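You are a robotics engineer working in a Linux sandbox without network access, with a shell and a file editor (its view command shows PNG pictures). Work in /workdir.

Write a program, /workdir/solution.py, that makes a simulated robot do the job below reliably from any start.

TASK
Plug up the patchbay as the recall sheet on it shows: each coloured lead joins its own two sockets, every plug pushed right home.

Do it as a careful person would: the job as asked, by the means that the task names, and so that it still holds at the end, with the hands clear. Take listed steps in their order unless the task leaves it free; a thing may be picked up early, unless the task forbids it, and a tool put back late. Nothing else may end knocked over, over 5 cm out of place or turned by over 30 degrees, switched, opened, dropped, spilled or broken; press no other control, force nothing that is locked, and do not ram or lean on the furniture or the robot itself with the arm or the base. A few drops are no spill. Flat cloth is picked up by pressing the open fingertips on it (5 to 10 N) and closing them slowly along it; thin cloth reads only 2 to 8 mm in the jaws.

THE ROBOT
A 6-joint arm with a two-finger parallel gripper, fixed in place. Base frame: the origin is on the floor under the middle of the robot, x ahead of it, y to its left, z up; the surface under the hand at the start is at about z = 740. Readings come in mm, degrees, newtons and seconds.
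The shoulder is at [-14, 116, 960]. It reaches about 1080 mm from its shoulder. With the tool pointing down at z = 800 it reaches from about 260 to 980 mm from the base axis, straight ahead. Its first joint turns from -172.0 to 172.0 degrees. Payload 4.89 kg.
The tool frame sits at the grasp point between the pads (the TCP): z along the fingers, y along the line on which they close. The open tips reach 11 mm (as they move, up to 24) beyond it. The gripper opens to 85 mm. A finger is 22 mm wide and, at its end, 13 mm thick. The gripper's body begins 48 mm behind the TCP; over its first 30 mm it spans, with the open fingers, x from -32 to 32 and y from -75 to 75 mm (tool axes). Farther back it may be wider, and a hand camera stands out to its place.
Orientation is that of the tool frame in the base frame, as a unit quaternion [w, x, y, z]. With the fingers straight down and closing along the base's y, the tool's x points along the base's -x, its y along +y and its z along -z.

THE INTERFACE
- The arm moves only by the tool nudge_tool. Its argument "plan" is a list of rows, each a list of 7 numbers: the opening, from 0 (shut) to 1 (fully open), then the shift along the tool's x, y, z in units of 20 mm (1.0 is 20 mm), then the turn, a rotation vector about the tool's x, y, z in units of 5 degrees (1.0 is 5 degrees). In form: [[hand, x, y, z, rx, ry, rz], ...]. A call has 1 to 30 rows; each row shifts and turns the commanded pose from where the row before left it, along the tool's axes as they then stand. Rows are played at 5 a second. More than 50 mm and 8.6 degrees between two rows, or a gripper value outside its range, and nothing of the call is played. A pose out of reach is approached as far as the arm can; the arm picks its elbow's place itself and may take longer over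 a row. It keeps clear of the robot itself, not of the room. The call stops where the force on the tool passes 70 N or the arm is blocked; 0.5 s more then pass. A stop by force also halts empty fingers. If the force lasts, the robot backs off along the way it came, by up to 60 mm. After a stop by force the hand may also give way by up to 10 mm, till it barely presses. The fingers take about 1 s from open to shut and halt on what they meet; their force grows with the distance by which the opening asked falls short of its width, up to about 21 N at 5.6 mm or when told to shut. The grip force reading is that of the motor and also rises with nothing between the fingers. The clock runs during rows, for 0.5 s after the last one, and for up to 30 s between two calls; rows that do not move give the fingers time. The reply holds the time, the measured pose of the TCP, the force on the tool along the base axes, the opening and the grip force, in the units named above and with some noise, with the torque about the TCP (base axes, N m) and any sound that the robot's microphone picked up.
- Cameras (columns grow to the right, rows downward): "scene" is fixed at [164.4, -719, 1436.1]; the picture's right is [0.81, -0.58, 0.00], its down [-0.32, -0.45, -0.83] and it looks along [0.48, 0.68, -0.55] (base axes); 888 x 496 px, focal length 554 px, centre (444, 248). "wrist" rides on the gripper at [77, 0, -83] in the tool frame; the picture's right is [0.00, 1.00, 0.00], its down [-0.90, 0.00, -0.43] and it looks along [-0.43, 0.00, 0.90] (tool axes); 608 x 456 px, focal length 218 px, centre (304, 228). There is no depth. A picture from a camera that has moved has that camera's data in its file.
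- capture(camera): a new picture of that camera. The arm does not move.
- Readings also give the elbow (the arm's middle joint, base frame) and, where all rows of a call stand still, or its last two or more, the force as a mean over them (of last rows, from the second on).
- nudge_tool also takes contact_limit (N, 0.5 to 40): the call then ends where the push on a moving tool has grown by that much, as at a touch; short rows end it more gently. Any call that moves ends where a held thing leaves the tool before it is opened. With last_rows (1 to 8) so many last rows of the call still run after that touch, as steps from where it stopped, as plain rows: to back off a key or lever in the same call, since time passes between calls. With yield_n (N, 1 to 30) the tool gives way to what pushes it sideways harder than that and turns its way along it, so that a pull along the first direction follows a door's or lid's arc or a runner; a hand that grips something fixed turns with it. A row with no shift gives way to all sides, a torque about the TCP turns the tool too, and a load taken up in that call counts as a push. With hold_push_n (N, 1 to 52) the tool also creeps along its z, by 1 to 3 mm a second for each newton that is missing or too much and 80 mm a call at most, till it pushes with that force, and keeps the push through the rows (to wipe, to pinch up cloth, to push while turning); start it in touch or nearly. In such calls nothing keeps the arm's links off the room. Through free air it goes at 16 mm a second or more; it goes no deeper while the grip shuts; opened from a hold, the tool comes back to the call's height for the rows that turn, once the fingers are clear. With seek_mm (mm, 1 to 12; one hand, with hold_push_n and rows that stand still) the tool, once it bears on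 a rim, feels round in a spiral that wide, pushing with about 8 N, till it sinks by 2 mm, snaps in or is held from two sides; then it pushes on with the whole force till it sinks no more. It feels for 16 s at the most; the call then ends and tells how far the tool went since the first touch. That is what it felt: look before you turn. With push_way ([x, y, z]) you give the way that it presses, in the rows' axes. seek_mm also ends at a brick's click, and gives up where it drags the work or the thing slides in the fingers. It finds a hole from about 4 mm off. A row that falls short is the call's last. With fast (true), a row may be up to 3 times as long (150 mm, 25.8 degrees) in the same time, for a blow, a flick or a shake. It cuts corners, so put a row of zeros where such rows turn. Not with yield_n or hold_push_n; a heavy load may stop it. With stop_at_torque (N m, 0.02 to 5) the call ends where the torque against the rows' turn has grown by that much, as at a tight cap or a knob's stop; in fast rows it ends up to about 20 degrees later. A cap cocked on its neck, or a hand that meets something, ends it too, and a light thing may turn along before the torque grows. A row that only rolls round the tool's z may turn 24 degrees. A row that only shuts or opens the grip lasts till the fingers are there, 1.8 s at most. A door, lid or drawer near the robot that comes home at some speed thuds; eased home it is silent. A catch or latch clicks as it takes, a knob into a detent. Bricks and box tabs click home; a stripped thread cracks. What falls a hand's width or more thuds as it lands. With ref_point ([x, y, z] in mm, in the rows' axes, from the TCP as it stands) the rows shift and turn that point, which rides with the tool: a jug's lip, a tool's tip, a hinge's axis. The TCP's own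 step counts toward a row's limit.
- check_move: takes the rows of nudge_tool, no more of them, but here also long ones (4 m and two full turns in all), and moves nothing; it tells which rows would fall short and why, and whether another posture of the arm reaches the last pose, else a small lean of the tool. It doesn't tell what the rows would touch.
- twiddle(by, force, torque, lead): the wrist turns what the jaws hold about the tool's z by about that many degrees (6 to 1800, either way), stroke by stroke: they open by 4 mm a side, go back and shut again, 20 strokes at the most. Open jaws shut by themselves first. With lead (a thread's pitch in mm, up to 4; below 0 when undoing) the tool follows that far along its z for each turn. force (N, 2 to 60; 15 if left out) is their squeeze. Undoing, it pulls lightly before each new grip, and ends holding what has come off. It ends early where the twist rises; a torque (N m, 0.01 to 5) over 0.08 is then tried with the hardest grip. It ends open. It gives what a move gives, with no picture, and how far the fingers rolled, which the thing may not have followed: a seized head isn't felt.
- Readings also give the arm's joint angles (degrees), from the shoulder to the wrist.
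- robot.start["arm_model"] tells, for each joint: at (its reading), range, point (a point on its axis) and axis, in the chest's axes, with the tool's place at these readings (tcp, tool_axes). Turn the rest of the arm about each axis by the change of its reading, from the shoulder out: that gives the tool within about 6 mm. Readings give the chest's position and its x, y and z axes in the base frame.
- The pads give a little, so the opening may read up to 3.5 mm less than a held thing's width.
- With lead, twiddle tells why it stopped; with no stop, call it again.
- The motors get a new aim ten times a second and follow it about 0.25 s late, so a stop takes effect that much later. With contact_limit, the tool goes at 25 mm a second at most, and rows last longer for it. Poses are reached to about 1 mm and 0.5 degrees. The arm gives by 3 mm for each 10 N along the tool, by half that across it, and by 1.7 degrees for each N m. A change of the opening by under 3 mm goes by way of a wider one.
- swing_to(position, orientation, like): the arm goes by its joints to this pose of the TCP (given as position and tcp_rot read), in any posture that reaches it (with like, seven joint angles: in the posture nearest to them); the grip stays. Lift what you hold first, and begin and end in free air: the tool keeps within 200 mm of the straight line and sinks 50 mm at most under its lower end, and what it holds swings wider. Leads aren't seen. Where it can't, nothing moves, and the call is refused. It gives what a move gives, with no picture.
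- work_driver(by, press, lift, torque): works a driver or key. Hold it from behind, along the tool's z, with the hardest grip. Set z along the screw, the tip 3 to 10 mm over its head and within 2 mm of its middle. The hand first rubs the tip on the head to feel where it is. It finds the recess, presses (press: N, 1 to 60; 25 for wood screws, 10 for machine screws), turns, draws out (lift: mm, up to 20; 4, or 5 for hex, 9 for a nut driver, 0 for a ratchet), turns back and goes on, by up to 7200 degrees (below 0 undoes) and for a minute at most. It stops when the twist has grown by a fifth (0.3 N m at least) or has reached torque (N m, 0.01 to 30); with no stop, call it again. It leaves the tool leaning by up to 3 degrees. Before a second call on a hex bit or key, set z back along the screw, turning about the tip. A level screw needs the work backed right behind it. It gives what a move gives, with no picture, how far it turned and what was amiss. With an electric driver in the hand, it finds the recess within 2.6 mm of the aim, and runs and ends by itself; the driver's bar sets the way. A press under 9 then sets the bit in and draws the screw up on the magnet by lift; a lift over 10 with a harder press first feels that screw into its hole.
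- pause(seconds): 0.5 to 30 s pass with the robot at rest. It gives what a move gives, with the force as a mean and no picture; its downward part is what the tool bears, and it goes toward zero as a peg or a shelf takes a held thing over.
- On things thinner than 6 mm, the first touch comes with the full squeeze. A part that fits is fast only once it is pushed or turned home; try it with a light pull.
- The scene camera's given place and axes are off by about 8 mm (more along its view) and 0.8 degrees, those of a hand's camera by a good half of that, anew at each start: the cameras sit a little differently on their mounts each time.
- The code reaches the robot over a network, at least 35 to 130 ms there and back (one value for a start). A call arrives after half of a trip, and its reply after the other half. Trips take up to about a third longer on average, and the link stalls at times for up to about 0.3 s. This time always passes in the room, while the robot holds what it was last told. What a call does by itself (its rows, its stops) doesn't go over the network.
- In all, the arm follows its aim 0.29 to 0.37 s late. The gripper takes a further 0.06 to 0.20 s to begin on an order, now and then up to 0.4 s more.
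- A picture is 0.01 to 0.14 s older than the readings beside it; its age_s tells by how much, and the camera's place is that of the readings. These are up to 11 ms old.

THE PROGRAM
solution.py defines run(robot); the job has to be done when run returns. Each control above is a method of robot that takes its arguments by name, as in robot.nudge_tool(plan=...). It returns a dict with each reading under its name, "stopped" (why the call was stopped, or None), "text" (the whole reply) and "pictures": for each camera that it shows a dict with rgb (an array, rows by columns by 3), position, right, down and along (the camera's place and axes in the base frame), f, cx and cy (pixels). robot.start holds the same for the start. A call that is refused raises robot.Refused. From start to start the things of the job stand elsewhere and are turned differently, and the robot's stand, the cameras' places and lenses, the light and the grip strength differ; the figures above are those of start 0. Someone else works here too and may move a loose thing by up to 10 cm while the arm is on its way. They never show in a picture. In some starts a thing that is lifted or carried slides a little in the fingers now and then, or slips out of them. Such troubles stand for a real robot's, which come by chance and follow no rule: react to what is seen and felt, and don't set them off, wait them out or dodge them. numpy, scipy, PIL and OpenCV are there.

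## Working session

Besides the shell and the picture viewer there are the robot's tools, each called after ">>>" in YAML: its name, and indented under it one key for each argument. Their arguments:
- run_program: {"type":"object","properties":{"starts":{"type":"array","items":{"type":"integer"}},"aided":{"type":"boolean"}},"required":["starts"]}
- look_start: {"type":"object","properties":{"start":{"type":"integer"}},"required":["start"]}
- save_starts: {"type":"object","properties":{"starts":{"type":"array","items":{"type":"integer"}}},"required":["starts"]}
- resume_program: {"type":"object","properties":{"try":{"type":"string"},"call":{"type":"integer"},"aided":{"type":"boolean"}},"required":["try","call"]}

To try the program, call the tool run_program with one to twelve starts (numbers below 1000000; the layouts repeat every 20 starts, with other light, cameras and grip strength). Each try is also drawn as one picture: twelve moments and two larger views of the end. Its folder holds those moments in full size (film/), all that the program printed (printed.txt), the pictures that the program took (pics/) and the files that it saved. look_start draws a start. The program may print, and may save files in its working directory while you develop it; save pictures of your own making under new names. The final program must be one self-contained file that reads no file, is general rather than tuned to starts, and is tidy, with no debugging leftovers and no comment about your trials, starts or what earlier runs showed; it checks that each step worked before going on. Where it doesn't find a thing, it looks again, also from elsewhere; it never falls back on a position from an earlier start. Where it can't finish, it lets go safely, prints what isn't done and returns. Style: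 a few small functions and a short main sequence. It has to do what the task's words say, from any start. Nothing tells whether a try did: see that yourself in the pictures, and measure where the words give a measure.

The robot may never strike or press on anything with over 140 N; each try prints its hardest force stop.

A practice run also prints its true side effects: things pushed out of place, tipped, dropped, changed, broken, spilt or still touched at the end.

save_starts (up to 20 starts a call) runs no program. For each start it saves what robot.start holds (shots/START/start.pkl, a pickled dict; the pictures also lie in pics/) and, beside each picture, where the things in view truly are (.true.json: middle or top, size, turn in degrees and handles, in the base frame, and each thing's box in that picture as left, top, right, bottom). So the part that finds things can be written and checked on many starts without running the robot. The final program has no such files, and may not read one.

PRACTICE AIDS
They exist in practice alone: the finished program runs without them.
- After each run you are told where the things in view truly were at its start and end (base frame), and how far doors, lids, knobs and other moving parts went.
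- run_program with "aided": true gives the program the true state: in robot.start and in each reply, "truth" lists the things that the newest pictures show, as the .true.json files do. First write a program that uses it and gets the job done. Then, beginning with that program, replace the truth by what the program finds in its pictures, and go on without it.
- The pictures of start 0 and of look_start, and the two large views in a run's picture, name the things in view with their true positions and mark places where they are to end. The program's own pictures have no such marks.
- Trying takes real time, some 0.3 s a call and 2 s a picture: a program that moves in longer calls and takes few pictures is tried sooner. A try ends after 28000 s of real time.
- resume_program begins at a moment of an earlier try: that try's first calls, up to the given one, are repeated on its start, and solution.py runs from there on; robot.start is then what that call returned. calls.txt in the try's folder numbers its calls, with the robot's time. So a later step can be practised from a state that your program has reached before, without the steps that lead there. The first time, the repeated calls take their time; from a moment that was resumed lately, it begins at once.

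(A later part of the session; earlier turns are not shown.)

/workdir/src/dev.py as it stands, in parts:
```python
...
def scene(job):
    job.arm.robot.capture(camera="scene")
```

```bash
cd /workdir && cat src/b_see.py src/c_arm.py
```

```text
# The leads' hues in degrees; the white lead has none.
HUES = {"red": 1, "orange": 27, "yellow": 49, "green": 135, "blue": 221, "purple": 270, "pink": 323}
COLOURS = [*HUES, "white"]

# A plug along its axis, in mm from the middle of its coloured barrel.
BOOT_END, BARREL_END, BARREL_FRONT, COLLAR, TIP, RADIUS = -24.5, -15.1, 14.8, 19.0, 49.0, 7.0


def hue_and_chroma(rgb):
    hsv = cv2.cvtColor(rgb.astype(np.float32), cv2.COLOR_RGB2HSV)
    return hsv[..., 0], hsv[..., 1] * hsv[..., 2], hsv[..., 2]


def hue_gap(hue, colour):
    return abs((hue - HUES[colour] + 180) % 360 - 180)


def read_sheet(view, rack):
    """The sheet's diagram as {colour: (lower socket, upper socket)}, and the white balance of its paper."""
    y, up = np.meshgrid(np.arange(230.0, -231, -1), np.arange(300.0, 140, -1))
    flat = view.sample(view.rgb, rack.at(np.stack([18 + 0.353 * up, y, 150 + 0.935 * up], -1)))
    paper = np.median(flat.reshape(-1, 3), axis=0)
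    hue, chroma, _ = hue_and_chroma(cv2.blur(flat * (paper.mean() / paper), (7, 7)))
    lattices = [(np.repeat([row, row + round(62.5 * size)], 8), np.round(col - SOCKETS[:, 1] * size * 48 / 52).astype(int))
                for row in range(30, 85) for col in range(215, 246) for size in (0.96, 0.98, 1, 1.02, 1.04)]
    dots = max(lattices, key=lambda lattice: chroma[lattice].sum())
    tinted = chroma[dots] > 0.2 * paper.mean()
    cost = np.array([np.where(tinted, hue_gap(hue[dots], c), 90) for c in HUES] + [90.0 * tinted])
    upper, lower = (linear_sum_assignment(cost[:, row:row + 8])[1] + row for row in (0, 8))
    if max(cost[range(8), upper].max(), cost[range(8), lower].max()) > 14:
        return None, None
    return {c: (int(lower[i]), int(upper[i])) for i, c in enumerate(COLOURS)}, paper.mean() / paper


class Paint:
    """How strongly each pixel of a view shows each lead's colour."""

    def __init__(self, view, balance):
        self.view = view
        self.hue, self.chroma, self.value = hue_and_chroma(cv2.GaussianBlur(view.rgb * balance, (0, 0), 0.6))
        self.around = cv2.medianBlur(np.uint8(np.clip(self.value, 0, 255)), 51).astype(np.float32) + 1
        self.dark = np.clip(2.2 - 3 * self.value / self.around, 0, 1)

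    def strength(self, colour):
        if colour == "white":
            return np.maximum(self.value - 2.5 * self.chroma, 0)
        return self.chroma * np.clip((15 - hue_gap(self.hue, colour)) / 6, 0, 1)

    def mask(self, colour):
        if colour == "white":
            return np.clip((self.strength(colour) / self.around - 0.95) / 0.15, 0, 1) * np.clip(self.value / 25 - 3, 0, 1)
        vivid = 0.17 if colour == "pink" else 0.3
        return np.clip((self.strength(colour) / (self.value + 20) - vivid) / 0.1, 0, 1)


class Plug:
    """A plug's pose: the middle of its barrel, and the yaw and rise of its axis in degrees."""

    def __init__(self, colour, pose, score=0.0):
        self.colour, self.pose, self.score = colour, np.array(pose, float), score
        self.middle, (self.yaw, self.rise) = self.pose[:3], self.pose[3:]
        yaw, rise = np.radians(self.pose[3:])
        self.axis = np.array([np.cos(yaw) * np.cos(rise), np.sin(yaw) * np.cos(rise), np.sin(rise)])
        self.side = np.array([-np.sin(yaw), np.cos(yaw), 0])

    def axes(self):
        return turn("z", self.yaw) @ turn("y", -self.rise)

    def moved(self, rot, shift):
        x, y, z = rot @ self.axis
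        angles = np.degrees([np.arctan2(y, x), np.arcsin(z)])
        return Plug(self.colour, [*(rot @ self.middle + shift), *angles], self.score)


def skin(middle, axis, eye, spots):
    """Points on plugs, given as (along the axis, radius, angle from the side that faces the eye)."""
    middle, axis = middle[..., None, :], axis[..., None, :]
    across = np.cross(axis, eye - middle)
    across /= np.linalg.norm(across, axis=-1, keepdims=True)
    along, radius, angle = spots.T[..., None]
    angle = np.radians(angle)
    return middle + along * axis + radius * (np.cos(angle) * np.cross(across, axis) + np.sin(angle) * across)


BARREL_SPOTS = [(s, RADIUS, a) for s in (-10, -5, 0, 5, 10, 13) for a in (-40, 0, 40)]
BOOT_SPOTS = [(s, 3.5, a) for s in (-22, -20, -18) for a in (-15, 15)]
CABLE_SPOTS = [(s, 2.5, 0) for s in (-29, -32, -35)]
BARE_SPOTS = [(s, 10, a) for s in (-8, 0, 8) for a in (-90, 90)] + [(17.5, RADIUS, 0), (26, 3, 0), (32, 3, 0), (40, 3, 0)]
LOOK_SPOTS = [BARREL_SPOTS, BOOT_SPOTS, CABLE_SPOTS, BARE_SPOTS]


def likeness(paint, mask, middles, axes):
    """From 0 to 1, how much the picture looks like a plug of the mask's colour at each pose."""
    view = paint.view
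    barrel, boot, cable, bare = (
        view.sample(image, skin(middles, axes, view.eye, np.array(spots, float))).mean(-1)
        for image, spots in zip((mask, paint.dark * (1 - mask), mask, mask), LOOK_SPOTS))
    return barrel * (0.3 + 0.7 * boot) * (0.7 + 0.3 * cable) * (1 - 0.9 * bare)


def find_plugs(paint, colour, height):
    """The plugs of this colour that lie about level at this height, the likeliest first."""
    view, mask = paint.view, paint.mask(colour)
    x, y = np.meshgrid(np.arange(-120, 260, 1.5), np.arange(-330, 330, 1.5))
    ground = np.array([*view.eye[:2], height]) + np.stack([x, y, 0 * x], -1) @ turn("z", view.yaw).T
    thick = cv2.blur(view.sample(mask, ground), (7, 7))
    middles = ground[(thick > 0.7) & (np.linalg.norm(ground - view.eye, axis=-1) < 1.9 * (view.eye[2] - height))]
    middles = middles[::len(middles) // 2500 + 1]
    if not len(middles):
        return []
    yaws = np.arange(-180, 180, 8)
    scores = np.array([likeness(paint, mask, middles, turn("z", yaw)[:, 0]) for yaw in yaws])
    plugs = []
    while scores.max() > 0.4 and len(plugs) < 4:
        k, i = np.unravel_index(scores.argmax(), scores.shape)
        plugs.append(Plug(colour, [*middles[i], yaws[k], 0], scores.max()))
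        scores[:, np.linalg.norm(middles - middles[i], axis=1) < 12] = 0
    return plugs


def outline(plug, eye):
    """Points on the edges of a plug's colour, and points 1 mm outside of these."""
    graze = np.degrees(np.arccos(RADIUS / max(np.linalg.norm(np.cross(plug.axis, eye - plug.middle)), 20)))
    edges = [(s, RADIUS, a, 0, 1) for s in np.linspace(-11, 13, 9) for a in (-graze, graze)]
    edges += [(BARREL_FRONT, RADIUS, a, 1, 0) for a in np.linspace(-40, 40, 7)]
    edges += [(BARREL_END, 4.2, a, -1, 0) for a in np.linspace(-30, 30, 5)]
    edges += [(BOOT_END, 2.6, a, 1, 0) for a in (-20, 0, 20)]
    edges = np.array(edges)
    outside = edges[:, :3] + np.pad(edges[:, 3:], ((0, 0), (0, 1)))
    return skin(plug.middle, plug.axis, eye, edges[:, :3]), skin(plug.middle, plug.axis, eye, outside)


def find_edges(paint, strength, plug, reach):
    """For each outline point: the nearby pixel where the colour ends, the way out there, and whether it is sharp."""
    inner, outer = (paint.view.pixel(p) for p in outline(plug, paint.view.eye))
    scale = paint.view.f / np.linalg.norm(plug.middle - paint.view.eye)
    way = (outer - inner) / np.linalg.norm(outer - inner, axis=1, keepdims=True)
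    steps = np.arange(-reach * scale - 1, reach * scale + 1, 0.1)
    line = inner[:, None] + steps[:, None] * way[:, None]
    profile = ndimage.map_coordinates(strength, [line[..., 1], line[..., 0]], order=1)
    fall = -ndimage.gaussian_filter1d(profile, 6, order=1, mode="nearest")
    best = (fall * np.exp(-0.5 * (steps / (reach * scale)) ** 2)).argmax(1)
    for _ in range(8):
        best = np.clip(best + np.sign(np.gradient(fall, axis=1)[range(len(best)), best]).astype(int), 0, len(steps) - 1)
    sharp = (fall[range(len(best)), best] > 0.006 * profile.max(1) + 0.1) & (best > 3) & (best < len(steps) - 4)
    bleed = 0.07 if plug.colour == "white" else 0.28
    return inner + (steps[best, None] + bleed) * way, way, sharp


def fit_plug(paints, guess, doubt, reaches=(5, 2.5, 1.5)):
    """Fit a plug's outline to the views, trusting the guess within `doubt`; its score is the share that fits."""
    plug, strengths = guess, [p.strength(guess.colour) for p in paints]
    for reach in reaches:
        edges = [find_edges(p, s, plug, reach) for p, s in zip(paints, strengths)]
        sharp = np.concatenate([e[2] for e in edges])

        def misses(pose):
            off = [((p.view.pixel(outline(Plug(None, pose), p.view.eye)[0]) - at) * way).sum(1)
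                   for p, (at, way, _) in zip(paints, edges)]
            return np.r_[np.concatenate(off)[sharp], 0.5 * (pose - guess.pose) / doubt]

        fit = least_squares(misses, plug.pose, loss="cauchy", f_scale=0.4 * reach, x_scale=doubt, max_nfev=25)
        plug = Plug(guess.colour, fit.x, (abs(fit.fun[:-5]) < 0.8).sum() / len(sharp))
    return plug


class Arm:
    """The arm's latest readings, and straight moves of the TCP in the base frame."""

    def __init__(self, robot):
        self.robot, self.opening, self.mount = robot, 85.0, np.zeros(6)
        self.note(robot.start)

    def note(self, reply):
        w, x, y, z = reply["tcp_rot"]
        self.reply, self.width = reply, reply["grip_width"]
        self.pos, self.rot = np.array(reply["position"]), Rotation.from_quat([x, y, z, w]).as_matrix()
        self.force = np.array(reply.get("mean force", reply["ft_force"]))
        return reply

    def move(self, pos, rot=None, step=30.0, still=0, **options):
        """Go straight to a pose in rows of at most `step` mm; False if the robot stopped the move."""
        twist = Rotation.from_matrix(self.rot.T @ (self.rot if rot is None else rot)).as_rotvec(degrees=True)
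        shift = self.rot.T @ (pos - self.pos)
        count = int(np.ceil(max(np.linalg.norm(shift) / step, np.linalg.norm(twist) / 6, 1)))
        rows = []
        for i in range(count):
            along = Rotation.from_rotvec(-twist * i / count, degrees=True).apply(shift)
            rows.append([self.opening / 85, *(along / count / 20).tolist(), *(twist / count / 5).tolist()])
        rows += [[self.opening / 85, 0, 0, 0, 0, 0, 0]] * still
        return not any(self.note(self.robot.nudge_tool(plan=rows[i:i + 30], **options))["stopped"]
                       for i in range(0, len(rows), 30))

    def settle(self, pos, rot, within=0.5):
        """Go to a pose and correct what the readings still show amiss."""
        for _ in range(4):
            self.move(pos, rot, step=10, still=1)
            if np.linalg.norm(self.pos - pos) < within:
                break

    def grip(self, opening):
        self.opening = opening
        self.move(self.pos, still=2)

    def picture(self):
        return self.robot.capture(camera="wrist")["pictures"]["wrist"]
```

```bash
cd /workdir && cat src/d_job.py src/dev.py tmp/main.py tmp/load.py mont.py; nproc; free -g
```

```text
TILT = 20.0
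NOMINAL_GRIP = Plug(None, [5.0, 0, -20.5, 0, 0])


def hand_pose(grip, plug):
    """The TCP's pose that puts a plug, held as in `grip`, at the pose of `plug`."""
    level = plug.axes() @ grip.axes().T
    return plug.middle - level @ grip.middle, level @ tool_rot(0, TILT)


class Job:
    def __init__(self, robot):
        self.arm, self.plugged, self.last_seen = Arm(robot), {}, {}

    def look(self):
        return Paint(View(self.arm.picture(), self.mount), self.balance)

    def survey(self):
        arm = self.arm
        arm.move(np.array([450, 0, 1020.0]), tool_rot(0, 45), step=45, still=1)
        far = arm.picture()
        rack = calibrate([far], spot_rack(View(far), 740)[0], np.zeros(6))[0]
        arm.move(rack.at([-120, 0, 415]), tool_rot(rack.yaw, 65), step=45, still=1)
        sheet, pictures = arm.picture(), []
        for x, y, z, yaw, tilt in [(-110, 0, 200, 0, 62), (-90, -60, 170, 35, 45), (-90, 60, 170, -35, 45), (-60, 0, 160, 0, 25)]:
            arm.move(rack.at([x, y, z]), tool_rot(rack.yaw + yaw, tilt), step=45, still=2)
            pictures.append(arm.picture())
        self.rack, self.mount, counts, miss = calibrate(pictures, rack, np.zeros(6))
        self.patch, self.balance = read_sheet(View(sheet, self.mount), self.rack)
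        log("rack", self.rack.pose, self.mount, counts, miss)

    def seated(self, colour, socket, out=0.0):
        return Plug(colour, [*self.rack.at(SOCKETS[socket] - [COLLAR + out, 0, 0]), self.rack.yaw, 0])

    def loose_plugs(self, paint, colour):
        taken = [paint.view.pixel(self.seated(c, s).middle) for s, c in self.plugged.items() if c == colour]
        found = []
        for height in (RADIUS, 35, 65):
            for plug in find_plugs(paint, colour, self.rack.table + height):
                pixel = paint.view.pixel(plug.middle)
                if plug.score > 0.6 and all(np.linalg.norm(pixel - t) > 12 for t in taken):
                    found.append(plug)
                    taken.append(pixel)
        return sorted(found, key=lambda p: -p.score)

    def search(self, colour, socket):
        rack, arm = self.rack, self.arm
        fresh = colour not in self.plugged.values()
        y0 = self.last_seen.get(colour, 1.6 * SOCKETS[socket, 1])
        for x, y in sorted([(x, y) for x in (-110, -250) for y in (-440, -330, -220, -110, 0, 110, 220, 330)],
                           key=lambda s: abs(s[1] - y0) - s[0]):
            arm.move(rack.at([x, y, 200]), tool_rot(rack.yaw, 5), step=40, still=1)
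            paint = self.look()
            plugs = self.loose_plugs(paint, colour)
            log("search", colour, (x, y), [(rack.local(p.middle).round(), p.yaw, round(p.score, 2)) for p in plugs])
            if len(plugs) >= 1 + fresh:
                plugs = plugs[:1 + fresh]
                self.last_seen[colour] = np.mean([rack.local(p.middle)[1] for p in plugs])
                return paint, min(plugs, key=lambda p: abs(rack.local(p.middle)[1] - SOCKETS[socket, 1]))
        return None, None

    def pick(self, paint, plug):
        arm, rack = self.arm, self.rack
        pos, rot = hand_pose(NOMINAL_GRIP, plug)
        arm.opening = 26
        arm.move(np.r_[pos[:2], rack.table + 165], rot, still=1)
        above = self.look()
        again = [p for p in self.loose_plugs(above, plug.colour) if np.linalg.norm(p.middle - plug.middle) < 25]
        log("hover", [(rack.local(p.middle).round(), p.yaw, round(p.score, 2)) for p in again])
        plug = fit_plug([paint, above], plug, np.array([10, 10, 10, 15, 8.0]))
        log("fit", rack.local(plug.middle), plug.pose[3:], plug.score)
        pos, rot = hand_pose(NOMINAL_GRIP, plug)
        arm.move(pos + 25 * UP, rot, step=15, still=1)
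        near = self.look()
        plug = fit_plug([above, near], plug, np.array([5, 5, 3, 10, 4.0]))
        log("fit2", rack.local(plug.middle), plug.pose[3:], plug.score, truth(plug))
        pos, rot = hand_pose(NOMINAL_GRIP, plug)
        arm.settle(pos + 18 * UP, rot, 0.8)
        free = arm.move(pos - 2.5 * UP, rot, step=2, contact_limit=3)
        log("down", free, arm.pos - pos, arm.force)
        arm.move(arm.pos + 1.0 * UP)
        arm.grip(0)
        log("shut", arm.width, arm.pos - pos, arm.force)
        level = arm.rot @ tool_rot(0, TILT).T
        grip = plug.moved(level.T, -level.T @ arm.pos)
        return Plug(plug.colour, grip.pose * [1, 0, 1, 0, 1])

    def see_grip(self, grip):
        arm = self.arm
        level = arm.rot @ tool_rot(0, TILT).T
        plug = fit_plug([self.look()], grip.moved(level, arm.pos), np.array([3, 3, 3, 4, 8.0]), (3, 2, 1))
        seen = plug.moved(level.T, -level.T @ arm.pos)
        log("grip", grip.pose, seen.pose, round(plug.score, 2), arm.width, truth(plug))
        return seen

    def carry(self, grip, socket):
        arm, rack = self.arm, self.rack
        pos, rot = hand_pose(grip, self.seated(grip.colour, socket, 50))
        lift = (145 if socket < 8 or any(s < 8 for s in self.plugged) else 90) + rack.table + 20
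        ok = [arm.move(np.r_[arm.pos[:2], lift], step=12)]
        log("lifted", arm.force, arm.width)
        ok.append(arm.move(np.r_[pos[:2], lift], rot, step=15))
        log("carried", arm.force, arm.width)
        arm.move(*hand_pose(grip, self.seated(grip.colour, socket, 42)), step=12, still=1)

    def insert(self, grip, socket):
        arm, rack = self.arm, self.rack
        grip = self.see_grip(grip)
        arm.settle(*hand_pose(grip, self.seated(grip.colour, socket, 34)))
        home, rot = hand_pose(grip, self.seated(grip.colour, socket))
        free = arm.move(home - 20 * rack.inward, rot, step=1.5, contact_limit=8)
        log("enter", free, rack.axes.T @ (arm.pos - home), arm.force)
        if not free and rack.inward @ (arm.pos - home) < -25:
            return False
        arm.move(arm.pos + (rack.inward @ (home - arm.pos) + 6) * rack.inward, step=1.5, contact_limit=16, still=2)
        log("push", rack.axes.T @ (arm.pos - home), arm.force, arm.reply.get("heard"), arm.reply["stopped"])
        return True

    def release(self):
        arm = self.arm
        arm.grip(24)
        arm.move(arm.pos - 30 * arm.rot[:, 2], step=15)
        arm.move(np.r_[arm.pos[:2] - 15 * self.rack.inward[:2], self.rack.table + 185], step=25)

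    def plug_in(self, colour, socket):
        log("==", colour, socket)
        paint, plug = self.search(colour, socket)
        if plug is None:
            return False
        grip = self.pick(paint, plug)
        if not 12 < self.arm.width < 16:
            self.release()
            return False
        self.carry(grip, socket)
        done = self.insert(grip, socket)
        if not done:
            self.arm.move(self.arm.pos - 40 * self.rack.inward)
        self.release()
        if done:
            self.plugged[socket] = colour
            self.last_seen[colour] = (self.last_seen[colour] + SOCKETS[socket, 1]) / 2
        return done


import pickle, time, sys
np.set_printoptions(precision=1, suppress=True, linewidth=200)
T0 = time.time()
LOG = open("log.txt", "w")
DEV = {"truth": None, "n": 0, "calls": 0, "t": 0}
def log(*a):
    print("[%d %.0f %.0f]" % (DEV["calls"], DEV["t"], time.time()-T0), *[("%.2f" % x if isinstance(x, float) else x) for x in a], file=LOG, flush=True)
def truth(plug):
    best = None
    for t in DEV["truth"] or []:
        if t["name"] == plug.colour + " jack plug":
            d = plug.middle + 12 * plug.axis - t["centre"]
            if np.linalg.norm(d) < 20:
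                best = "T err %s yaw %.1f tilt %s" % (plug.axes().T @ d, (plug.yaw - t.get("yaw", 0)) % 180 - 90, t.get("tilt"))
    return best
class Spy:
    def __init__(s, robot):
        s.r = robot; s.start = robot.start; s.Refused = robot.Refused
    def __getattr__(s, name):
        f = getattr(s.r, name)
        def g(**k):
            r = f(**k); DEV["calls"] += 1; DEV["t"] = r.get("t", DEV["t"])
            if name == "capture":
                DEV["truth"] = r.get("truth")
            if "heard" in r.get("text", ""):
                log("   HEARD", r.get("heard"))
            return r
        return g
def scene(job):
    job.arm.robot.capture(camera="scene")
def top(job,y,tag):
    job.arm.move(job.rack.at([-200,y,260]),tool_rot(job.rack.yaw,5),step=45,still=1)
    p=job.look(); cv2.imwrite(tag+'.png',p.view.rgb[:,:,::-1]); return p
def place(job,grip,x,y,yaw):
    arm,rack=job.arm,job.rack
    pos,rot=hand_pose(grip,Plug(None,[*rack.at([x,y,7]),rack.yaw+yaw,0]))
    arm.move(arm.pos+40*UP,step=20); arm.move(pos+40*UP,rot,step=20); arm.move(pos+10*UP,rot,step=20); arm.move(pos,rot,step=3,contact_limit=3)
    log('placed',arm.force,arm.width)
    job.release()
def fetch(job,c,y,tag):
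    p=top(job,y,tag); pl=job.loose_plugs(p,c)
    log(tag,[(job.rack.local(q.middle).round(),float(q.yaw)) for q in pl]); return p,pl
def run(robot):
    job = Job(Spy(robot)); arm=job.arm
    job.survey(); rack=job.rack
    p,pl=fetch(job,'yellow',0,'a'); 
    g=job.pick(p,min(pl,key=lambda q:q.middle[1])); job.carry(g,12); job.insert(g,12); job.release(); job.plugged[12]='yellow'
    p,pl=fetch(job,'yellow',60,'b'); g=job.pick(p,pl[0]); place(job,g,-260,170,90)
    p,pl=fetch(job,'yellow',100,'c'); g=job.pick(p,pl[0]); job.carry(g,3); job.insert(g,3); job.release(); job.plugged[3]='yellow'
    p,pl=fetch(job,'pink',-120,'d'); g=job.pick(p,max(pl,key=lambda q:q.middle[1]))
    job.carry(g,3)
    # rolled insertion
    g=job.see_grip(g)
    def rolled(out):
        t=job.seated('pink',11,out); pos,rot=hand_pose(g,t); Q=Rotation.from_rotvec(t.axis*30,degrees=True).as_matrix()
        return t.middle+Q@(pos-t.middle),Q@rot
    pos,rot=rolled(42); arm.move(pos+rack.at([0,-45,70])-rack.origin,rot,step=15); arm.move(pos,rot,step=10); job.look(); arm.settle(*rolled(34))
    pos,rot=rolled(-6); arm.move(pos,rot,step=2,contact_limit=16); log('rolled',arm.pos-rolled(0)[0],arm.force); cv2.imwrite('e.png',job.look().view.rgb[:,:,::-1]); scene(job)
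    job.release(); job.plugged[11]='pink'
    p,pl=fetch(job,'purple',-300,'f'); g=job.pick(p,max(pl,key=lambda q:q.middle[1]))
    pos,rot=hand_pose(g,Plug(None,[*rack.at([-100,-350,7]),rack.yaw,0]))
    for h in (150,300,430):
        arm.move(pos+h*UP,rot,step=20,still=2); log('hang',arm.force); scene(job)
    pos,rot=hand_pose(g,job.seated('purple',13,60))
    arm.move(rack.at([-100,-350,330]),rot,step=20); scene(job)
    arm.move(pos+30*UP,rot,step=20); scene(job); arm.move(*hand_pose(g,job.seated('purple',13,42)),step=15); job.insert(g,13); job.release(); job.plugged[13]='purple'
    fetch(job,'purple',-250,'g'); scene(job)
import pickle,glob,sys,time
exec(open('/workdir/src/a_geo.py').read())
exec(open('/workdir/src/b_see.py').read())
np.set_printoptions(precision=2,suppress=True,linewidth=160)
SV={int(f.split('start')[1].split('/')[0]):pickle.load(open(f,'rb')) for f in sorted(glob.glob('/workdir/runs/00[56]*/survey.pkl'))}
def grid(ims,cols,out='/workdir/tmp/a.png',sc=1):
    H=max(i.shape[0] for i in ims); W=max(i.shape[1] for i in ims)
    ims=[np.pad(i,((0,H-i.shape[0]+2),(0,W-i.shape[1]+2),(0,0))) for i in ims]
    while len(ims)%cols: ims.append(ims[0]*0)
    im=np.vstack([np.hstack(ims[i:i+cols]) for i in range(0,len(ims),cols)])[:,:,::-1]
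    cv2.imwrite(out,cv2.resize(im,None,fx=sc,fy=sc,interpolation=cv2.INTER_AREA if sc<1 else cv2.INTER_CUBIC))
import sys, cv2, numpy as np, pickle
# mont.py out cols scale files...
out, cols, sc = sys.argv[1], int(sys.argv[2]), float(sys.argv[3])
ims=[]
for f in sys.argv[4:]:
    im=cv2.imread(f)
    im=cv2.resize(im,None,fx=sc,fy=sc,interpolation=cv2.INTER_CUBIC if sc>1 else cv2.INTER_AREA)
    cv2.putText(im,f.split('/')[-1][:-4],(5,18),0,0.6,(0,255,255),2)
    ims.append(im)
H=max(i.shape[0] for i in ims); W=max(i.shape[1] for i in ims)
ims=[np.pad(i,((0,H-i.shape[0]),(0,W-i.shape[1]),(0,0))) for i in ims]
while len(ims)%cols: ims.append(ims[0]*0)
cv2.imwrite(out,np.vstack([np.hstack(ims[i:i+cols]) for i in range(0,len(ims),cols)]))
2
               total        used        free      shared  buff/cache   available
Mem:               3           0           3           0           0           3
Swap:              0           0           0
```

View /workdir/start0/pics/000_scene.png

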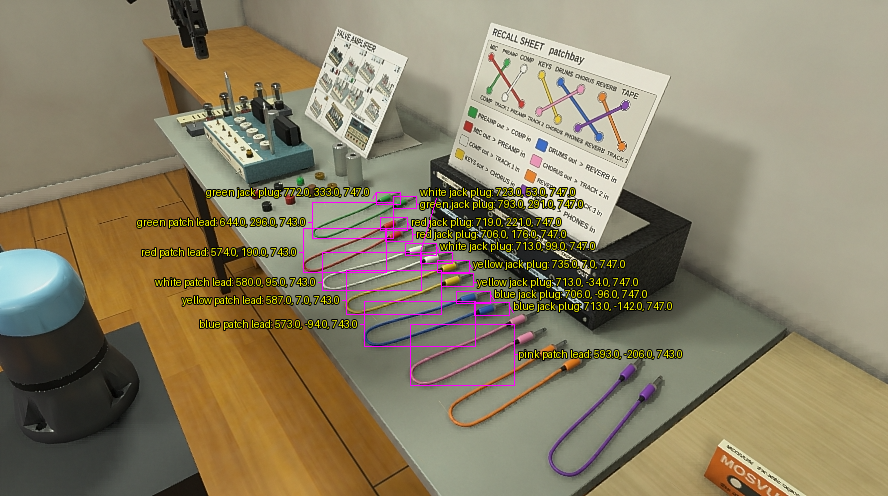

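```bash
cd /workdir && cat runs/008_start0/log.txt && ls runs/008_start0 runs/008_start0/pics runs/008_start0/film | head -100; cat runs/008_start0/printed.txt | tail -40
```

```text
[12 20 28] rack [816.7 -44.1 739.9   1. ] [-2.8  0.3  3.2 -0.3  0.2 -0.2] [16, 16, 15, 15] 0.03
[14 26 34] a [(array([-115.,   16.,    7.]), -4.0), (array([-92.,  56.,   7.]), -4.0)]
[16 28 37] hover [(array([-115.,   14.,    7.]), np.float64(-4.0), np.float32(1.0))]
[16 28 37] fit [-115.8   14.8    8.4] [-7.6 -1.1] 1.00
[18 32 41] fit2 [-114.9   14.6    6.8] [-7.9 -0.4] 1.00 T err [ 0.3  0.9 -0.3] yaw 0.1 tilt 90
[20 36 44] down True [-0.7  0.2 -1.3] [-0.6  0.1  2.6]
[22 39 48] shut 14.00 [-0.7  0.4 -0.9] [0.2 0.8 1.2]
[23 41 51] lifted [ 0.8 -0.4  0.6] 14.00
[24 43 55] carried [ 0.3 -0.1 -0.4] 14.00
[26 45 59] grip [  5.7  -0.  -19.6   0.   -0.1] [  6.1   0.6 -19.2  -1.3   1. ] 0.88 14.00 T err [0.1 0.2 0.3] yaw -1.1 tilt 90
[31 52 75] enter True [-21.4  -0.    0.3] [-0.5 -4.1 -1. ]
[32 57 87]    HEARD snap
[32 57 87] push [ 0.7 -0.  -0.5] [-0.1 -0.4 -0.8] snap stopped in row 20: the force on the tool changed by as much as was asked; the commanded pose now lies on the row's line, as far along as the tool got
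[37 64 94] b [(array([-62.,  70.,   7.]), 28.0)]
[39 66 98] hover [(array([-62.,  70.,   7.]), np.float64(28.0), np.float32(0.98))]
[39 66 98] fit [-63.2  70.2   7.8] [32.2 -0.7] 1.00
[41 70 102] fit2 [-63.   70.1   7.8] [32.  -0.4] 1.00 T err [-0.2  0.4  0.7] yaw 0.0 tilt 90
[45 77 107] down True [-0.3  0.7 -1.1] [-0.3 -0.4  0.9]
[47 80 112] shut 13.70 [-0.3  0.7 -1.1] [ 0.1 -0.1  0.1]
[51 86 131] placed [-0.1  0.   0.9] 13.70
[56 96 142] c [(array([-260.,  170.,    7.]), 108.0)]
[58 101 149] hover [(array([-260.,  172.,    7.]), np.float64(108.0), np.float32(0.99))]
[58 101 149] fit [-259.4  170.1   12.8] [105.8  -2.1] 0.98
[60 104 152] fit2 [-259.6  171.2   11.8] [105.7   1. ] 0.95 T err [ 0.9 -0.  -0.1] yaw 0.7 tilt 92
[62 109 156] down False [-0.4  0.9 -1.3] [-0.1 -0.1  1.4]
[64 112 161] shut 13.70 [-0.2  0.9 -0.1] [-0.   0.1  0.2]
[65 115 168] lifted [0.4 0.2 0.5] 13.70
[66 119 178] carried [-0.9 -0.5 -1. ] 13.70
[68 121 183] grip [  4.1   0.  -20.4  -0.    0. ] [  5.3   0.6 -21.3   0.3   1.9] 0.97 13.70 T err [ 1.8  0.5 -0.5] yaw 0.5 tilt 91
[73 129 203] enter True [-20.7   0.6  -0.7] [ 0.  -1.   0.3]
[74 134 215]    HEARD snap
[74 134 215] push [ 2.1  0.2 -0.8] [-11.2  -0.6   1.8] snap None
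[79 140 225] d [(array([-111., -192.,    7.]), -4.0), (array([ -90., -150.,    7.]), -4.0)]
[81 143 228] hover [(array([ -89., -150.,    7.]), np.float64(-4.0), np.float32(1.0))]
[81 143 229] fit [ -92.  -150.2   10.8] [-4.4 -0.7] 0.86
[83 146 232] fit2 [ -90.6 -150.3    7.7] [-4.8 -1.2] 0.95 None
[86 152 236] down True [ 0.1 -0.4 -1.6] [-0.2  0.6  0.1]
[88 155 239] shut 13.90 [-0.2 -0.4 -0.6] [ 0.1 -0.2  0. ]
[89 158 244] lifted [-0.7  0.1 -0.7] 13.90
[90 161 251] carried [0.4 1.  0.5] 13.90
[92 163 258] grip [  5.1   0.  -20.   -0.   -0.3] [  5.9   0.2 -20.6  -3.1  11.7] 0.52 13.90 None
[100 176 293] rolled [-17.1  -1.9  -0.5] [-0.5 -0.3 -0.4]
[107 183 309] f [(array([ -39., -399.,    7.]), 12.0)]
[109 186 313] hover [(array([ -39., -398.,    7.]), np.float64(12.0), np.float32(0.98))]
[109 186 313] fit [ -38.7 -398.5    7.6] [ 9.4 -0.5] 1.00
[111 189 317] fit2 [ -38.5 -398.7    7.1] [ 9.6 -0.9] 0.92 None
[115 196 322] down False [ 1.4 -0.2 -1.5] [ 0.9 -0.4  0.7]
[117 199 325] shut 14.00 [ 1.3 -0.3 -0.5] [-0.   0.1  0.1]
[118 202 331] hang [-0.2  0.1 -0. ]
[120 205 337] hang [0.2 0.1 0.2]
[122 208 344] hang [0.1 0.3 0.1]
[129 216 366] grip [  3.8   0.  -20.    0.    0.1] [  3.4   0.7 -19.8   1.    1.8] 0.82 14.00 None
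[134 224 386] enter True [-20.8   0.9  -0.6] [-1.   0.9 -1.3]
[135 228 397]    HEARD snap
[135 228 397] push [ 0.2  0.4 -0.5] [-0.1  0.2 -0.6] snap stopped in row 19: the force on the tool changed by as much as was asked; the commanded pose now lies on the row's line, as far along as the tool got
[140 235 406] g [(array([-141., -298.,    7.]), -76.0)]
runs/008_start0:
a.png
b.png
c.png
calls.txt
d.png
e.png
f.png
film
film.png
g.png
log.txt
pics
printed.txt
solution.py

runs/008_start0/film:
00_0s.png
01_20s.png
02_43s.png
03_64s.png
04_84s.png
05_101s.png
06_129s.png
07_152s.png
08_176s.png
09_202s.png
10_215s.png
11_236s.png

runs/008_start0/pics:
000_scene.json
000_scene.png
000_wrist.json
000_wrist.png
002_wrist.json
002_wrist.png
005_wrist.json
005_wrist.png
007_wrist.json
007_wrist.png
010_wrist.json
010_wrist.png
012_wrist.json
012_wrist.png
015_wrist.json
015_wrist.png
018_wrist.json
018_wrist.png
020_wrist.json
020_wrist.png
023_wrist.json
023_wrist.png
033_wrist.json
033_wrist.png
047_wrist.json
047_wrist.png
049_wrist.json
049_wrist.png
052_wrist.json
052_wrist.png
071_wrist.json
071_wrist.png
074_wrist.json
074_wrist.png
076_wrist.json
076_wrist.png
086_wrist.json
086_wrist.png
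100_wrist.json
100_wrist.png
102_wrist.json
102_wrist.png
105_wrist.json
105_wrist.png
116_wrist.json
116_wrist.png
119_wrist.json
119_wrist.png
126_wrist.json
126_wrist.png
127_scene.json
127_scene.png
132_wrist.json
132_wrist.png
135_wrist.json
135_wrist.png
137_wrist.json
137_wrist.png
146_scene.json
146_scene.png
148_scene.json
148_scene.png
150_scene.json
150_scene.png
152_scene.json
152_scene.png
154_scene.json
154_scene.png
156_wrist.json
```

```bash
cd /workdir && ls runs/008_start0/pics | grep scene.png; python3 - <<'E'
import cv2,numpy as np,glob
fs=sorted(glob.glob('runs/008_start0/pics/*scene.png'))[2:]
ims=[cv2.imread(f)[0:496,250:750] for f in fs]
cv2.imwrite('tmp/a.png',np.vstack([np.hstack(ims[:3]),np.hstack(ims[3:6])]))
E
```

```text
000_scene.png
127_scene.png
146_scene.png
148_scene.png
150_scene.png
152_scene.png
154_scene.png
169_scene.png
```

View /workdir/tmp/a.png

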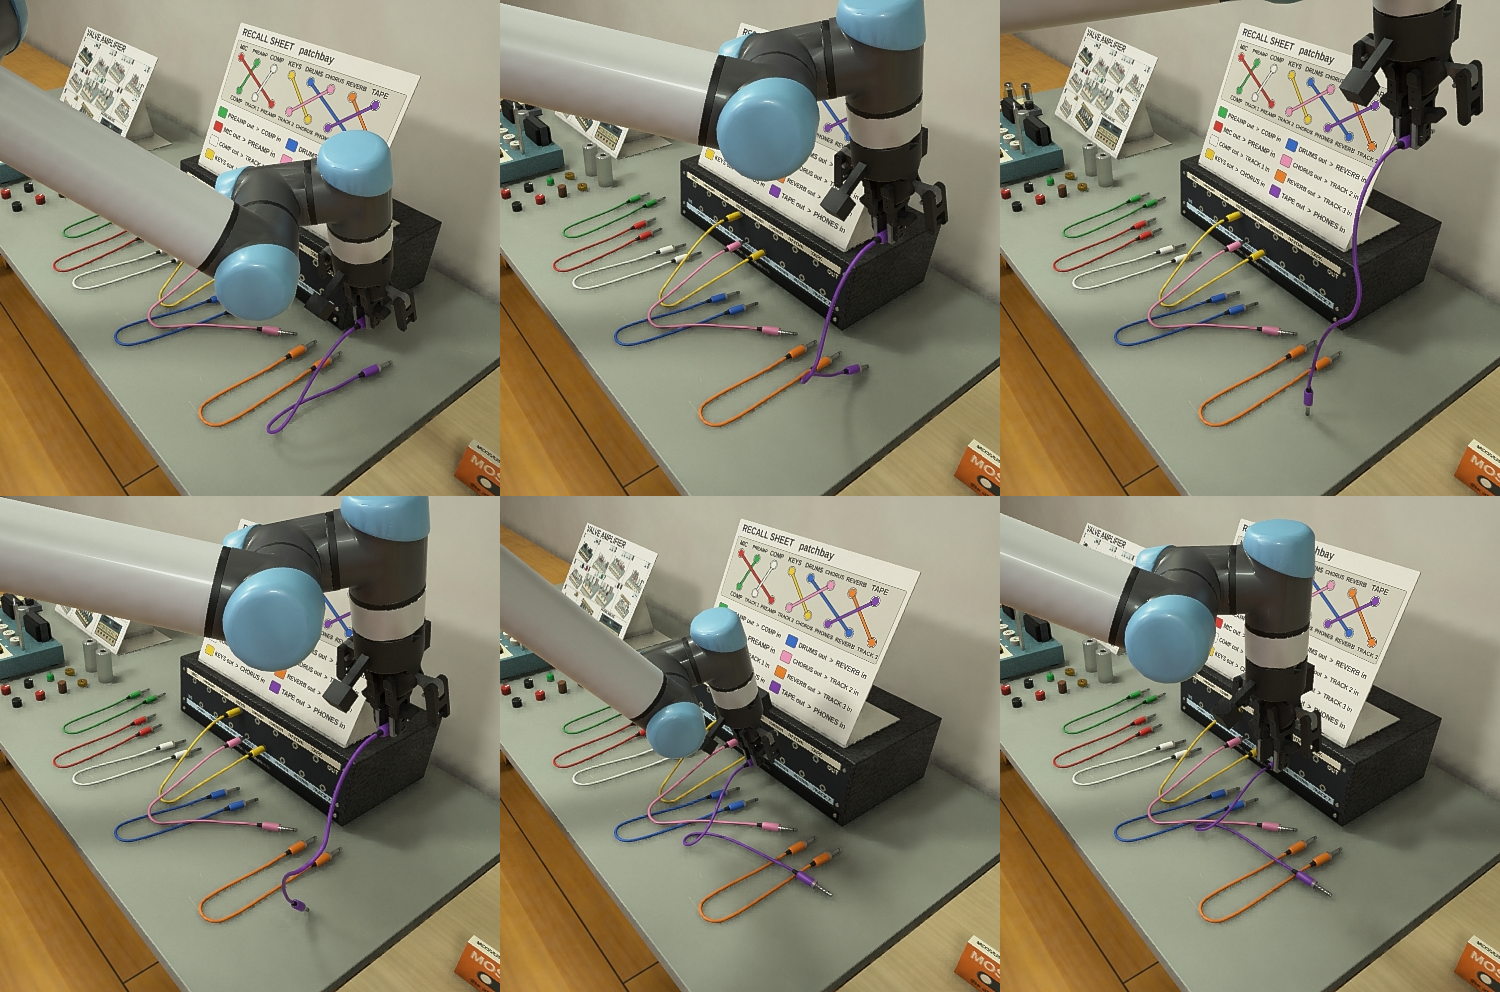

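```bash
cd /workdir && grep -n "grip \|shut\|==\|push\|enter" runs/007_start0/log.txt | cut -c1-170 | head -90; head -30 runs/007_start0/calls.txt | cut -c1-200; ls runs/007_start0/pics | grep wrist.png | tr '\n' ' '
```

```text
2:[12 20] == green 8
8:[23 40] shut 13.70 [-0.3 -1.   0.1] [-0.1 -0.   0.1]
11:[27 47] grip [  5.6   0.  -20.5  -0.    0.5] [  3.2   0.9 -18.9   2.    0.6] 0.85 13.70 T err [-1.8  0.9  1.4] yaw 2.2 tilt 91
12:[29 52] enter True [-20.5   0.5   0. ] [-3.6  5.2  0.2]
14:[30 56] push [-0.8  0.3  0.3] [ 0.7  2.9 -0.6] snap stopped in row 18: the force on the tool changed by as much as was asked; the commanded pose now lies on the row's 
15:[34 61] == red 10
21:[45 77] shut 14.40 [ 0.1 -0.4 -1.6] [-0.  -0.1  0.7]
24:[49 84] grip [  5.1   0.  -18.9  -0.    0.2] [  2.9   0.5 -17.5  -1.6  -1.1] 0.97 13.90 T err [-2.5 -0.2  1.2] yaw -1.7 tilt 89
25:[54 92] enter True [-20.3  -0.8   1. ] [-5.2 -2.7  0.2]
27:[55 96] push [-2.   0.   0.9] [-4.  -4.2  1.1] snap stopped in row 18: the force on the tool changed by as much as was asked; the commanded pose now lies on the row's 
28:[59 102] == red 0
34:[72 120] shut 0.00 [ 1.5 -0.3 11.9] [-0.2 -0.1  4.1]
35:[75 126] == red 0
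41:[86 142] shut 9.70 [-1.1  0.6  9.3] [0.  0.  1.1]
42:[90 147] == white 9
48:[101 167] shut 14.00 [ 1.6 -0.9 -0.9] [-0.  -0.7  0.9]
51:[105 173] grip [  3.3   0.  -19.6  -0.    0.1] [  3.1  -0.  -19.5  -2.7   4.4] 0.70 14.00 T err [ 0.2 -1.   0.2] yaw -2.5 tilt 94
52:[110 181] enter True [-22.   -1.7   0.5] [-1.3 -4.7  0.5]
54:[111 186] push [ 0.7 -1.3  0.1] [-17.1  -3.6   1.4] snap None
55:[115 191] == green 1
61:[128 211] shut 13.60 [-1.2 -0.4  0.5] [0.1 0.2 0.1]
64:[132 219] grip [  6.   -0.  -21.    0.   -0.1] [  4.6   0.7 -19.8   1.5   0.6] 0.82 13.60 T err [-0.3  1.1  0.8] yaw 1.2 tilt 91
65:[134 223] enter True [-19.7   0.5  -0.4] [-3.9  4.1  1.3]
67:[135 228] push [ 0.4  0.6 -0.2] [-16.9   2.7   4.1] snap None
68:[139 233] == white 2
75:[154 254] shut 3.70 [ 0.7  0.4 15.8] [-4.1 -0.2  1.2]
76:[157 258] == white 2
82:[168 275] shut 13.70 [ 0.6 -0.   1.3] [-0.9 -0.   2. ]
85:[172 281] grip [  4.4   0.  -21.8  -0.   -0. ] [ 16.6   0.7 -23.4  -2.3  26.8] 0.67 0.00 None
86:[177 289] enter False [-38.3   2.6  -8.2] [-15.1   4.9 -15.3]
87:[182 294] == yellow 12
95:[196 315] shut 13.90 [-1.4 -0.7 -0.8] [-0.3  0.   0.2]
98:[200 322] grip [  6.2   0.  -19.8  -0.   -0.3] [  6.8   0.3 -19.4  -1.2   1.3] 0.82 13.90 T err [-0.   0.2  0.7] yaw -1.4 tilt 91
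99:[205 330] enter True [-21.    0.3   1. ] [-3.  -1.8 -1.2]
100:[206 334] push [-8.5 -0.6 -0.8] [ 2.2 -3.3 -1. ] None stopped in row 14: the force on the tool changed by as much as was asked; the commanded pose now lies on the row
101:[210 338] == pink 11
109:[224 358] shut 14.20 [-0.1 -0.6  0.1] [ 0.1 -0.   0. ]
112:[228 367] grip [  5.    0.  -20.6   0.    0. ] [  3.2  -0.1 -19.4  -2.    4.9] 0.70 14.20 None
113:[233 373] enter False [-34.8   1.2   2.5] [-4.9  4.1  4.6]
114:[237 379] == pink 11
120:[247 395] shut 13.50 [ 1.4 -0.2 -1.3] [-0.2 -0.1  1.2]
123:[251 403] grip [  3.2   0.  -19.8  -0.   -0.3] [  3.9   0.6 -21.4  -0.7   7.8] 0.64 13.50 None
124:[256 409] enter False [-33.6   2.8   1.6] [-5.5  6.   5.3]
125:[261 415] == yellow 3
135:[279 441] shut 0.00 [ 0.3 -0.5  6.3] [0.  0.3 0.9]
136:[282 446] == yellow 3
142:[295 469] shut 42.50 [ 6.1 -8.  32.8] [ 5.  -9.4  8.4]
143:[299 480] == blue 14
150:[311 499] shut 14.20 [ 0.6 -0.4  4.4] [0.3 0.8 2.6]
154:[315 506] grip [  4.4   0.  -24.9   0.   -0. ] [  4.4   0.  -24.9  -0.   -0. ] 0.00 0.00 None
155:[320 514] enter True [-20.7   0.3  -0.2] [-0.1  0.   0.4]
156:[321 519] push [ 6.1 -0.6 -0.2] [ 0.1 -0.3  0.1] None None
157:[325 523] == blue 4
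163:[336 540] shut 13.60 [-0.9  0.7  4.3] [ 0.6 -0.2  1.7]
166:[340 546] grip [  5.8  -0.  -24.8  -0.   -0.1] [  5.9   0.2 -29.6   2.    0.1] 0.09 13.60 T err [5.1 0.4 8.1] yaw -4.2 tilt 52
167:[345 554] enter True [-20.2   0.9  -0.3] [-0.4  1.2 -1.3]
168:[346 559] push [ 6.3  1.5 -0.8] [-2.7 -0.6  0.1] None None
169:[350 563] == purple 13
175:[360 580] shut 14.20 [-0.4  1.1 -0.2] [0.  0.1 0.1]
178:[364 590] grip [  5.3  -0.  -20.3  -0.    0.1] [  4.2   0.8 -19.4   1.9   1. ] 0.82 14.20 None
179:[366 594] enter True [-20.    0.6   0.3] [ 0.1 -0.9 -0.1]
180:[367 598] push [-5.3  1.7 -1.2] [ 0.6 -0.8 -1.1] None stopped in row 15: the force on the tool changed by as much as was asked; the commanded pose now lies on the row
181:[371 602] == pink 5
189:[385 622] shut 13.50 [-0.7  0.4 -0.2] [ 0.4 -0.1  0.7]
192:[389 630] grip [  5.8   0.  -20.3  -0.    0.1] [  5.3  -0.2 -20.2  -3.3   1.1] 0.58 13.50 None
193:[394 638] enter True [-20.   -0.5   0.1] [-1.3 -0.1  1. ]
194:[395 642] push [-0.  -1.9 -0.1] [ 1.3 -1.3 -1.3] None stopped in row 19: the force on the tool changed by as much as was asked; the commanded pose now lies on the row
195:[399 646] == orange 15
201:[410 665] shut 14.30 [-0.7  0.9 -0.6] [ 0.1  0.3 -0.1]
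204:[414 672] grip [  5.7  -0.  -19.9  -0.   -0.1] [  7.1   0.4 -20.7   0.6   1.4] 0.94 14.30 None
205:[419 680] enter True [-19.5   0.7  -0.3] [ 0.2 -0.1  0.5]
206:[420 684] push [ 4.7  1.  -0.6] [-2.3  3.   0.8] None None
207:[424 689] == orange 6
213:[434 705] shut 14.00 [-0.2  0.2  0. ] [0.1 0.1 0.1]
216:[438 713] grip [  5.4  -0.  -20.5  -0.    0.1] [  3.4   0.8 -18.7   0.9  -0.1] 0.85 14.00 None
217:[443 721] enter True [-20.6   0.7   0.1] [ 1.1  0.5 -0.1]
218:[444 725] push [-1.3  0.7  0.2] [ 3.5  0.9 -0.9] None stopped in row 17: the force on the tool changed by as much as was asked; the commanded pose now lies on the row
219:[448 729] == purple 7
225:[459 746] shut 13.70 [-0.6 -0.5 -1. ] [-0.3 -0.2  1.1]
228:[463 752] grip [  5.3   0.  -19.5  -0.    0.2] [  4.2   0.4 -18.5   0.1   0.3] 0.91 13.70 None
229:[466 758] enter True [-19.2  -0.2   0. ] [-0.4 -0.9  0.1]
230:[467 762] push [2.8 0.7 0.3] [-14.1   3.3   2. ] None None
1 3.0 s nudge_tool
2 3.1 s capture
3 7.9 s nudge_tool
4 8.0 s capture
5 10.2 s nudge_tool
6 10.4 s capture
7 13.0 s nudge_tool
8 13.1 s capture
9 16.8 s nudge_tool
10 16.9 s capture
11 19.5 s nudge_tool
12 19.6 s capture
13 25.7 s nudge_tool
14 25.8 s capture
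15 28.1 s nudge_tool
16 28.2 s capture
17 31.5 s nudge_tool
18 31.6 s capture
19 33.0 s nudge_tool
20 34.2 s nudge_tool
21 37.3 s nudge_tool
22 38.3 s nudge_tool
23 40.1 s nudge_tool
24 42.4 s nudge_tool
25 45.6 s nudge_tool
26 47.2 s nudge_tool
27 47.3 s capture
28 48.9 s nudge_tool
29 51.7 s nudge_tool
30 56.0 s nudge_tool
000_wrist.png 002_wrist.png 005_wrist.png 007_wrist.png 010_wrist.png 012_wrist.png 015_wrist.png 018_wrist.png 020_wrist.png 023_wrist.png 034_wrist.png 045_wrist.png 047_wrist.png 050_wrist.png 061_wrist.png 076_wrist.png 078_wrist.png 081_wrist.png 095_wrist.png 098_wrist.png 100_wrist.png 113_wrist.png 115_wrist.png 118_wrist.png 128_wrist.png 142_wrist.png 144_wrist.png 146_wrist.png 159_wrist.png 169_wrist.png 171_wrist.png 173_wrist.png 175_wrist.png 189_wrist.png 191_wrist.png 193_wrist.png 203_wrist.png 216_wrist.png 218_wrist.png 220_wrist.png 222_wrist.png 224_wrist.png 233_wrist.png 246_wrist.png 248_wrist.png 250_wrist.png 252_wrist.png 254_wrist.png 263_wrist.png 275_wrist.png 277_wrist.png 279_wrist.png 288_wrist.png 300_wrist.png 302_wrist.png 304_wrist.png 306_wrist.png 308_wrist.png 310_wrist.png 312_wrist.png 322_wrist.png 324_wrist.png 326_wrist.png 340_wrist.png 342_wrist.png 344_wrist.png 346_wrist.png 355_wrist.png 367_wrist.png 369_wrist.png 371_wrist.png 380_wrist.png 393_wrist.png 395_wrist.png 397_wrist.png 405_wrist.png 415_wrist.png 417_wrist.png 419_wrist.png 421_wrist.png 423_wrist.png 431_wrist.png 444_wrist.png 446_wrist.png 448_wrist.png 457_wrist.png 470_wrist.png 472_wrist.png 474_wrist.png 482_wrist.png 495_wrist.png 497_wrist.png 499_wrist.png 508_wrist.png 
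```

```bash
cd /workdir && python3 - <<'E'
import cv2,numpy as np,glob
fs=['007_start0/pics/%03d'%i for i in (34,61,128,159,233,263,288,431,457,482)]+['008_start0/pics/%03d'%i for i in (33,116)]
ims=[]
for f in fs:
    im=cv2.imread('runs/'+f+'_wrist.png')[90:290,234:374]
    im=cv2.resize(np.uint8(255*(im/255.)**0.7),None,fx=2.2,fy=2.2,interpolation=cv2.INTER_CUBIC); ims.append(im)
cv2.imwrite('tmp/a.png',np.vstack([np.hstack(ims[:6]),np.hstack(ims[6:])]))
E
```

```text
(no output)
```

View /workdir/tmp/a.png

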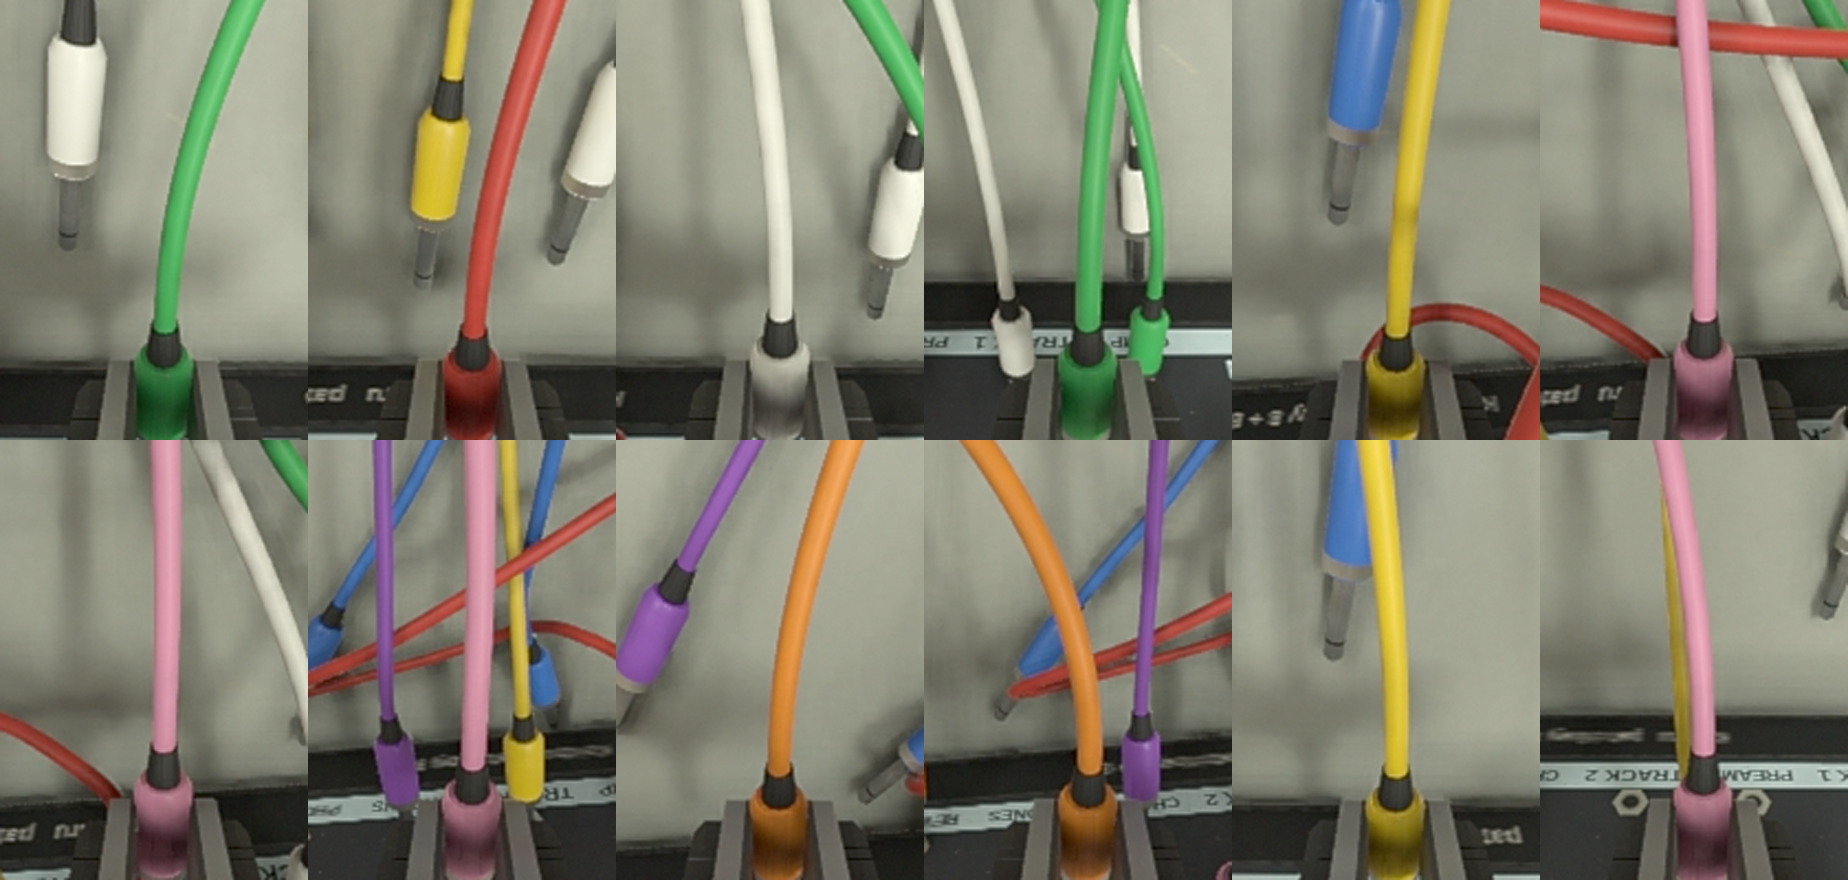

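```bash
cd /workdir && python3 - <<'E'
import cv2,numpy as np,glob
fs=['007_start0/pics/%03d'%i for i in (34,61,128,159,233,263,288,431,457,482)]+['008_start0/pics/%03d'%i for i in (33,116)]
ims=[]
for f in fs:
    im=cv2.imread('runs/'+f+'_wrist.png')[225:345,272:342]
    im=cv2.resize(np.uint8(255*(im/255.)**0.55),None,fx=4,fy=4,interpolation=cv2.INTER_CUBIC); ims.append(im)
cv2.imwrite('tmp/a.png',np.vstack([np.hstack(ims[:6]),np.hstack(ims[6:])]))
E
```

```text
(no output)
```

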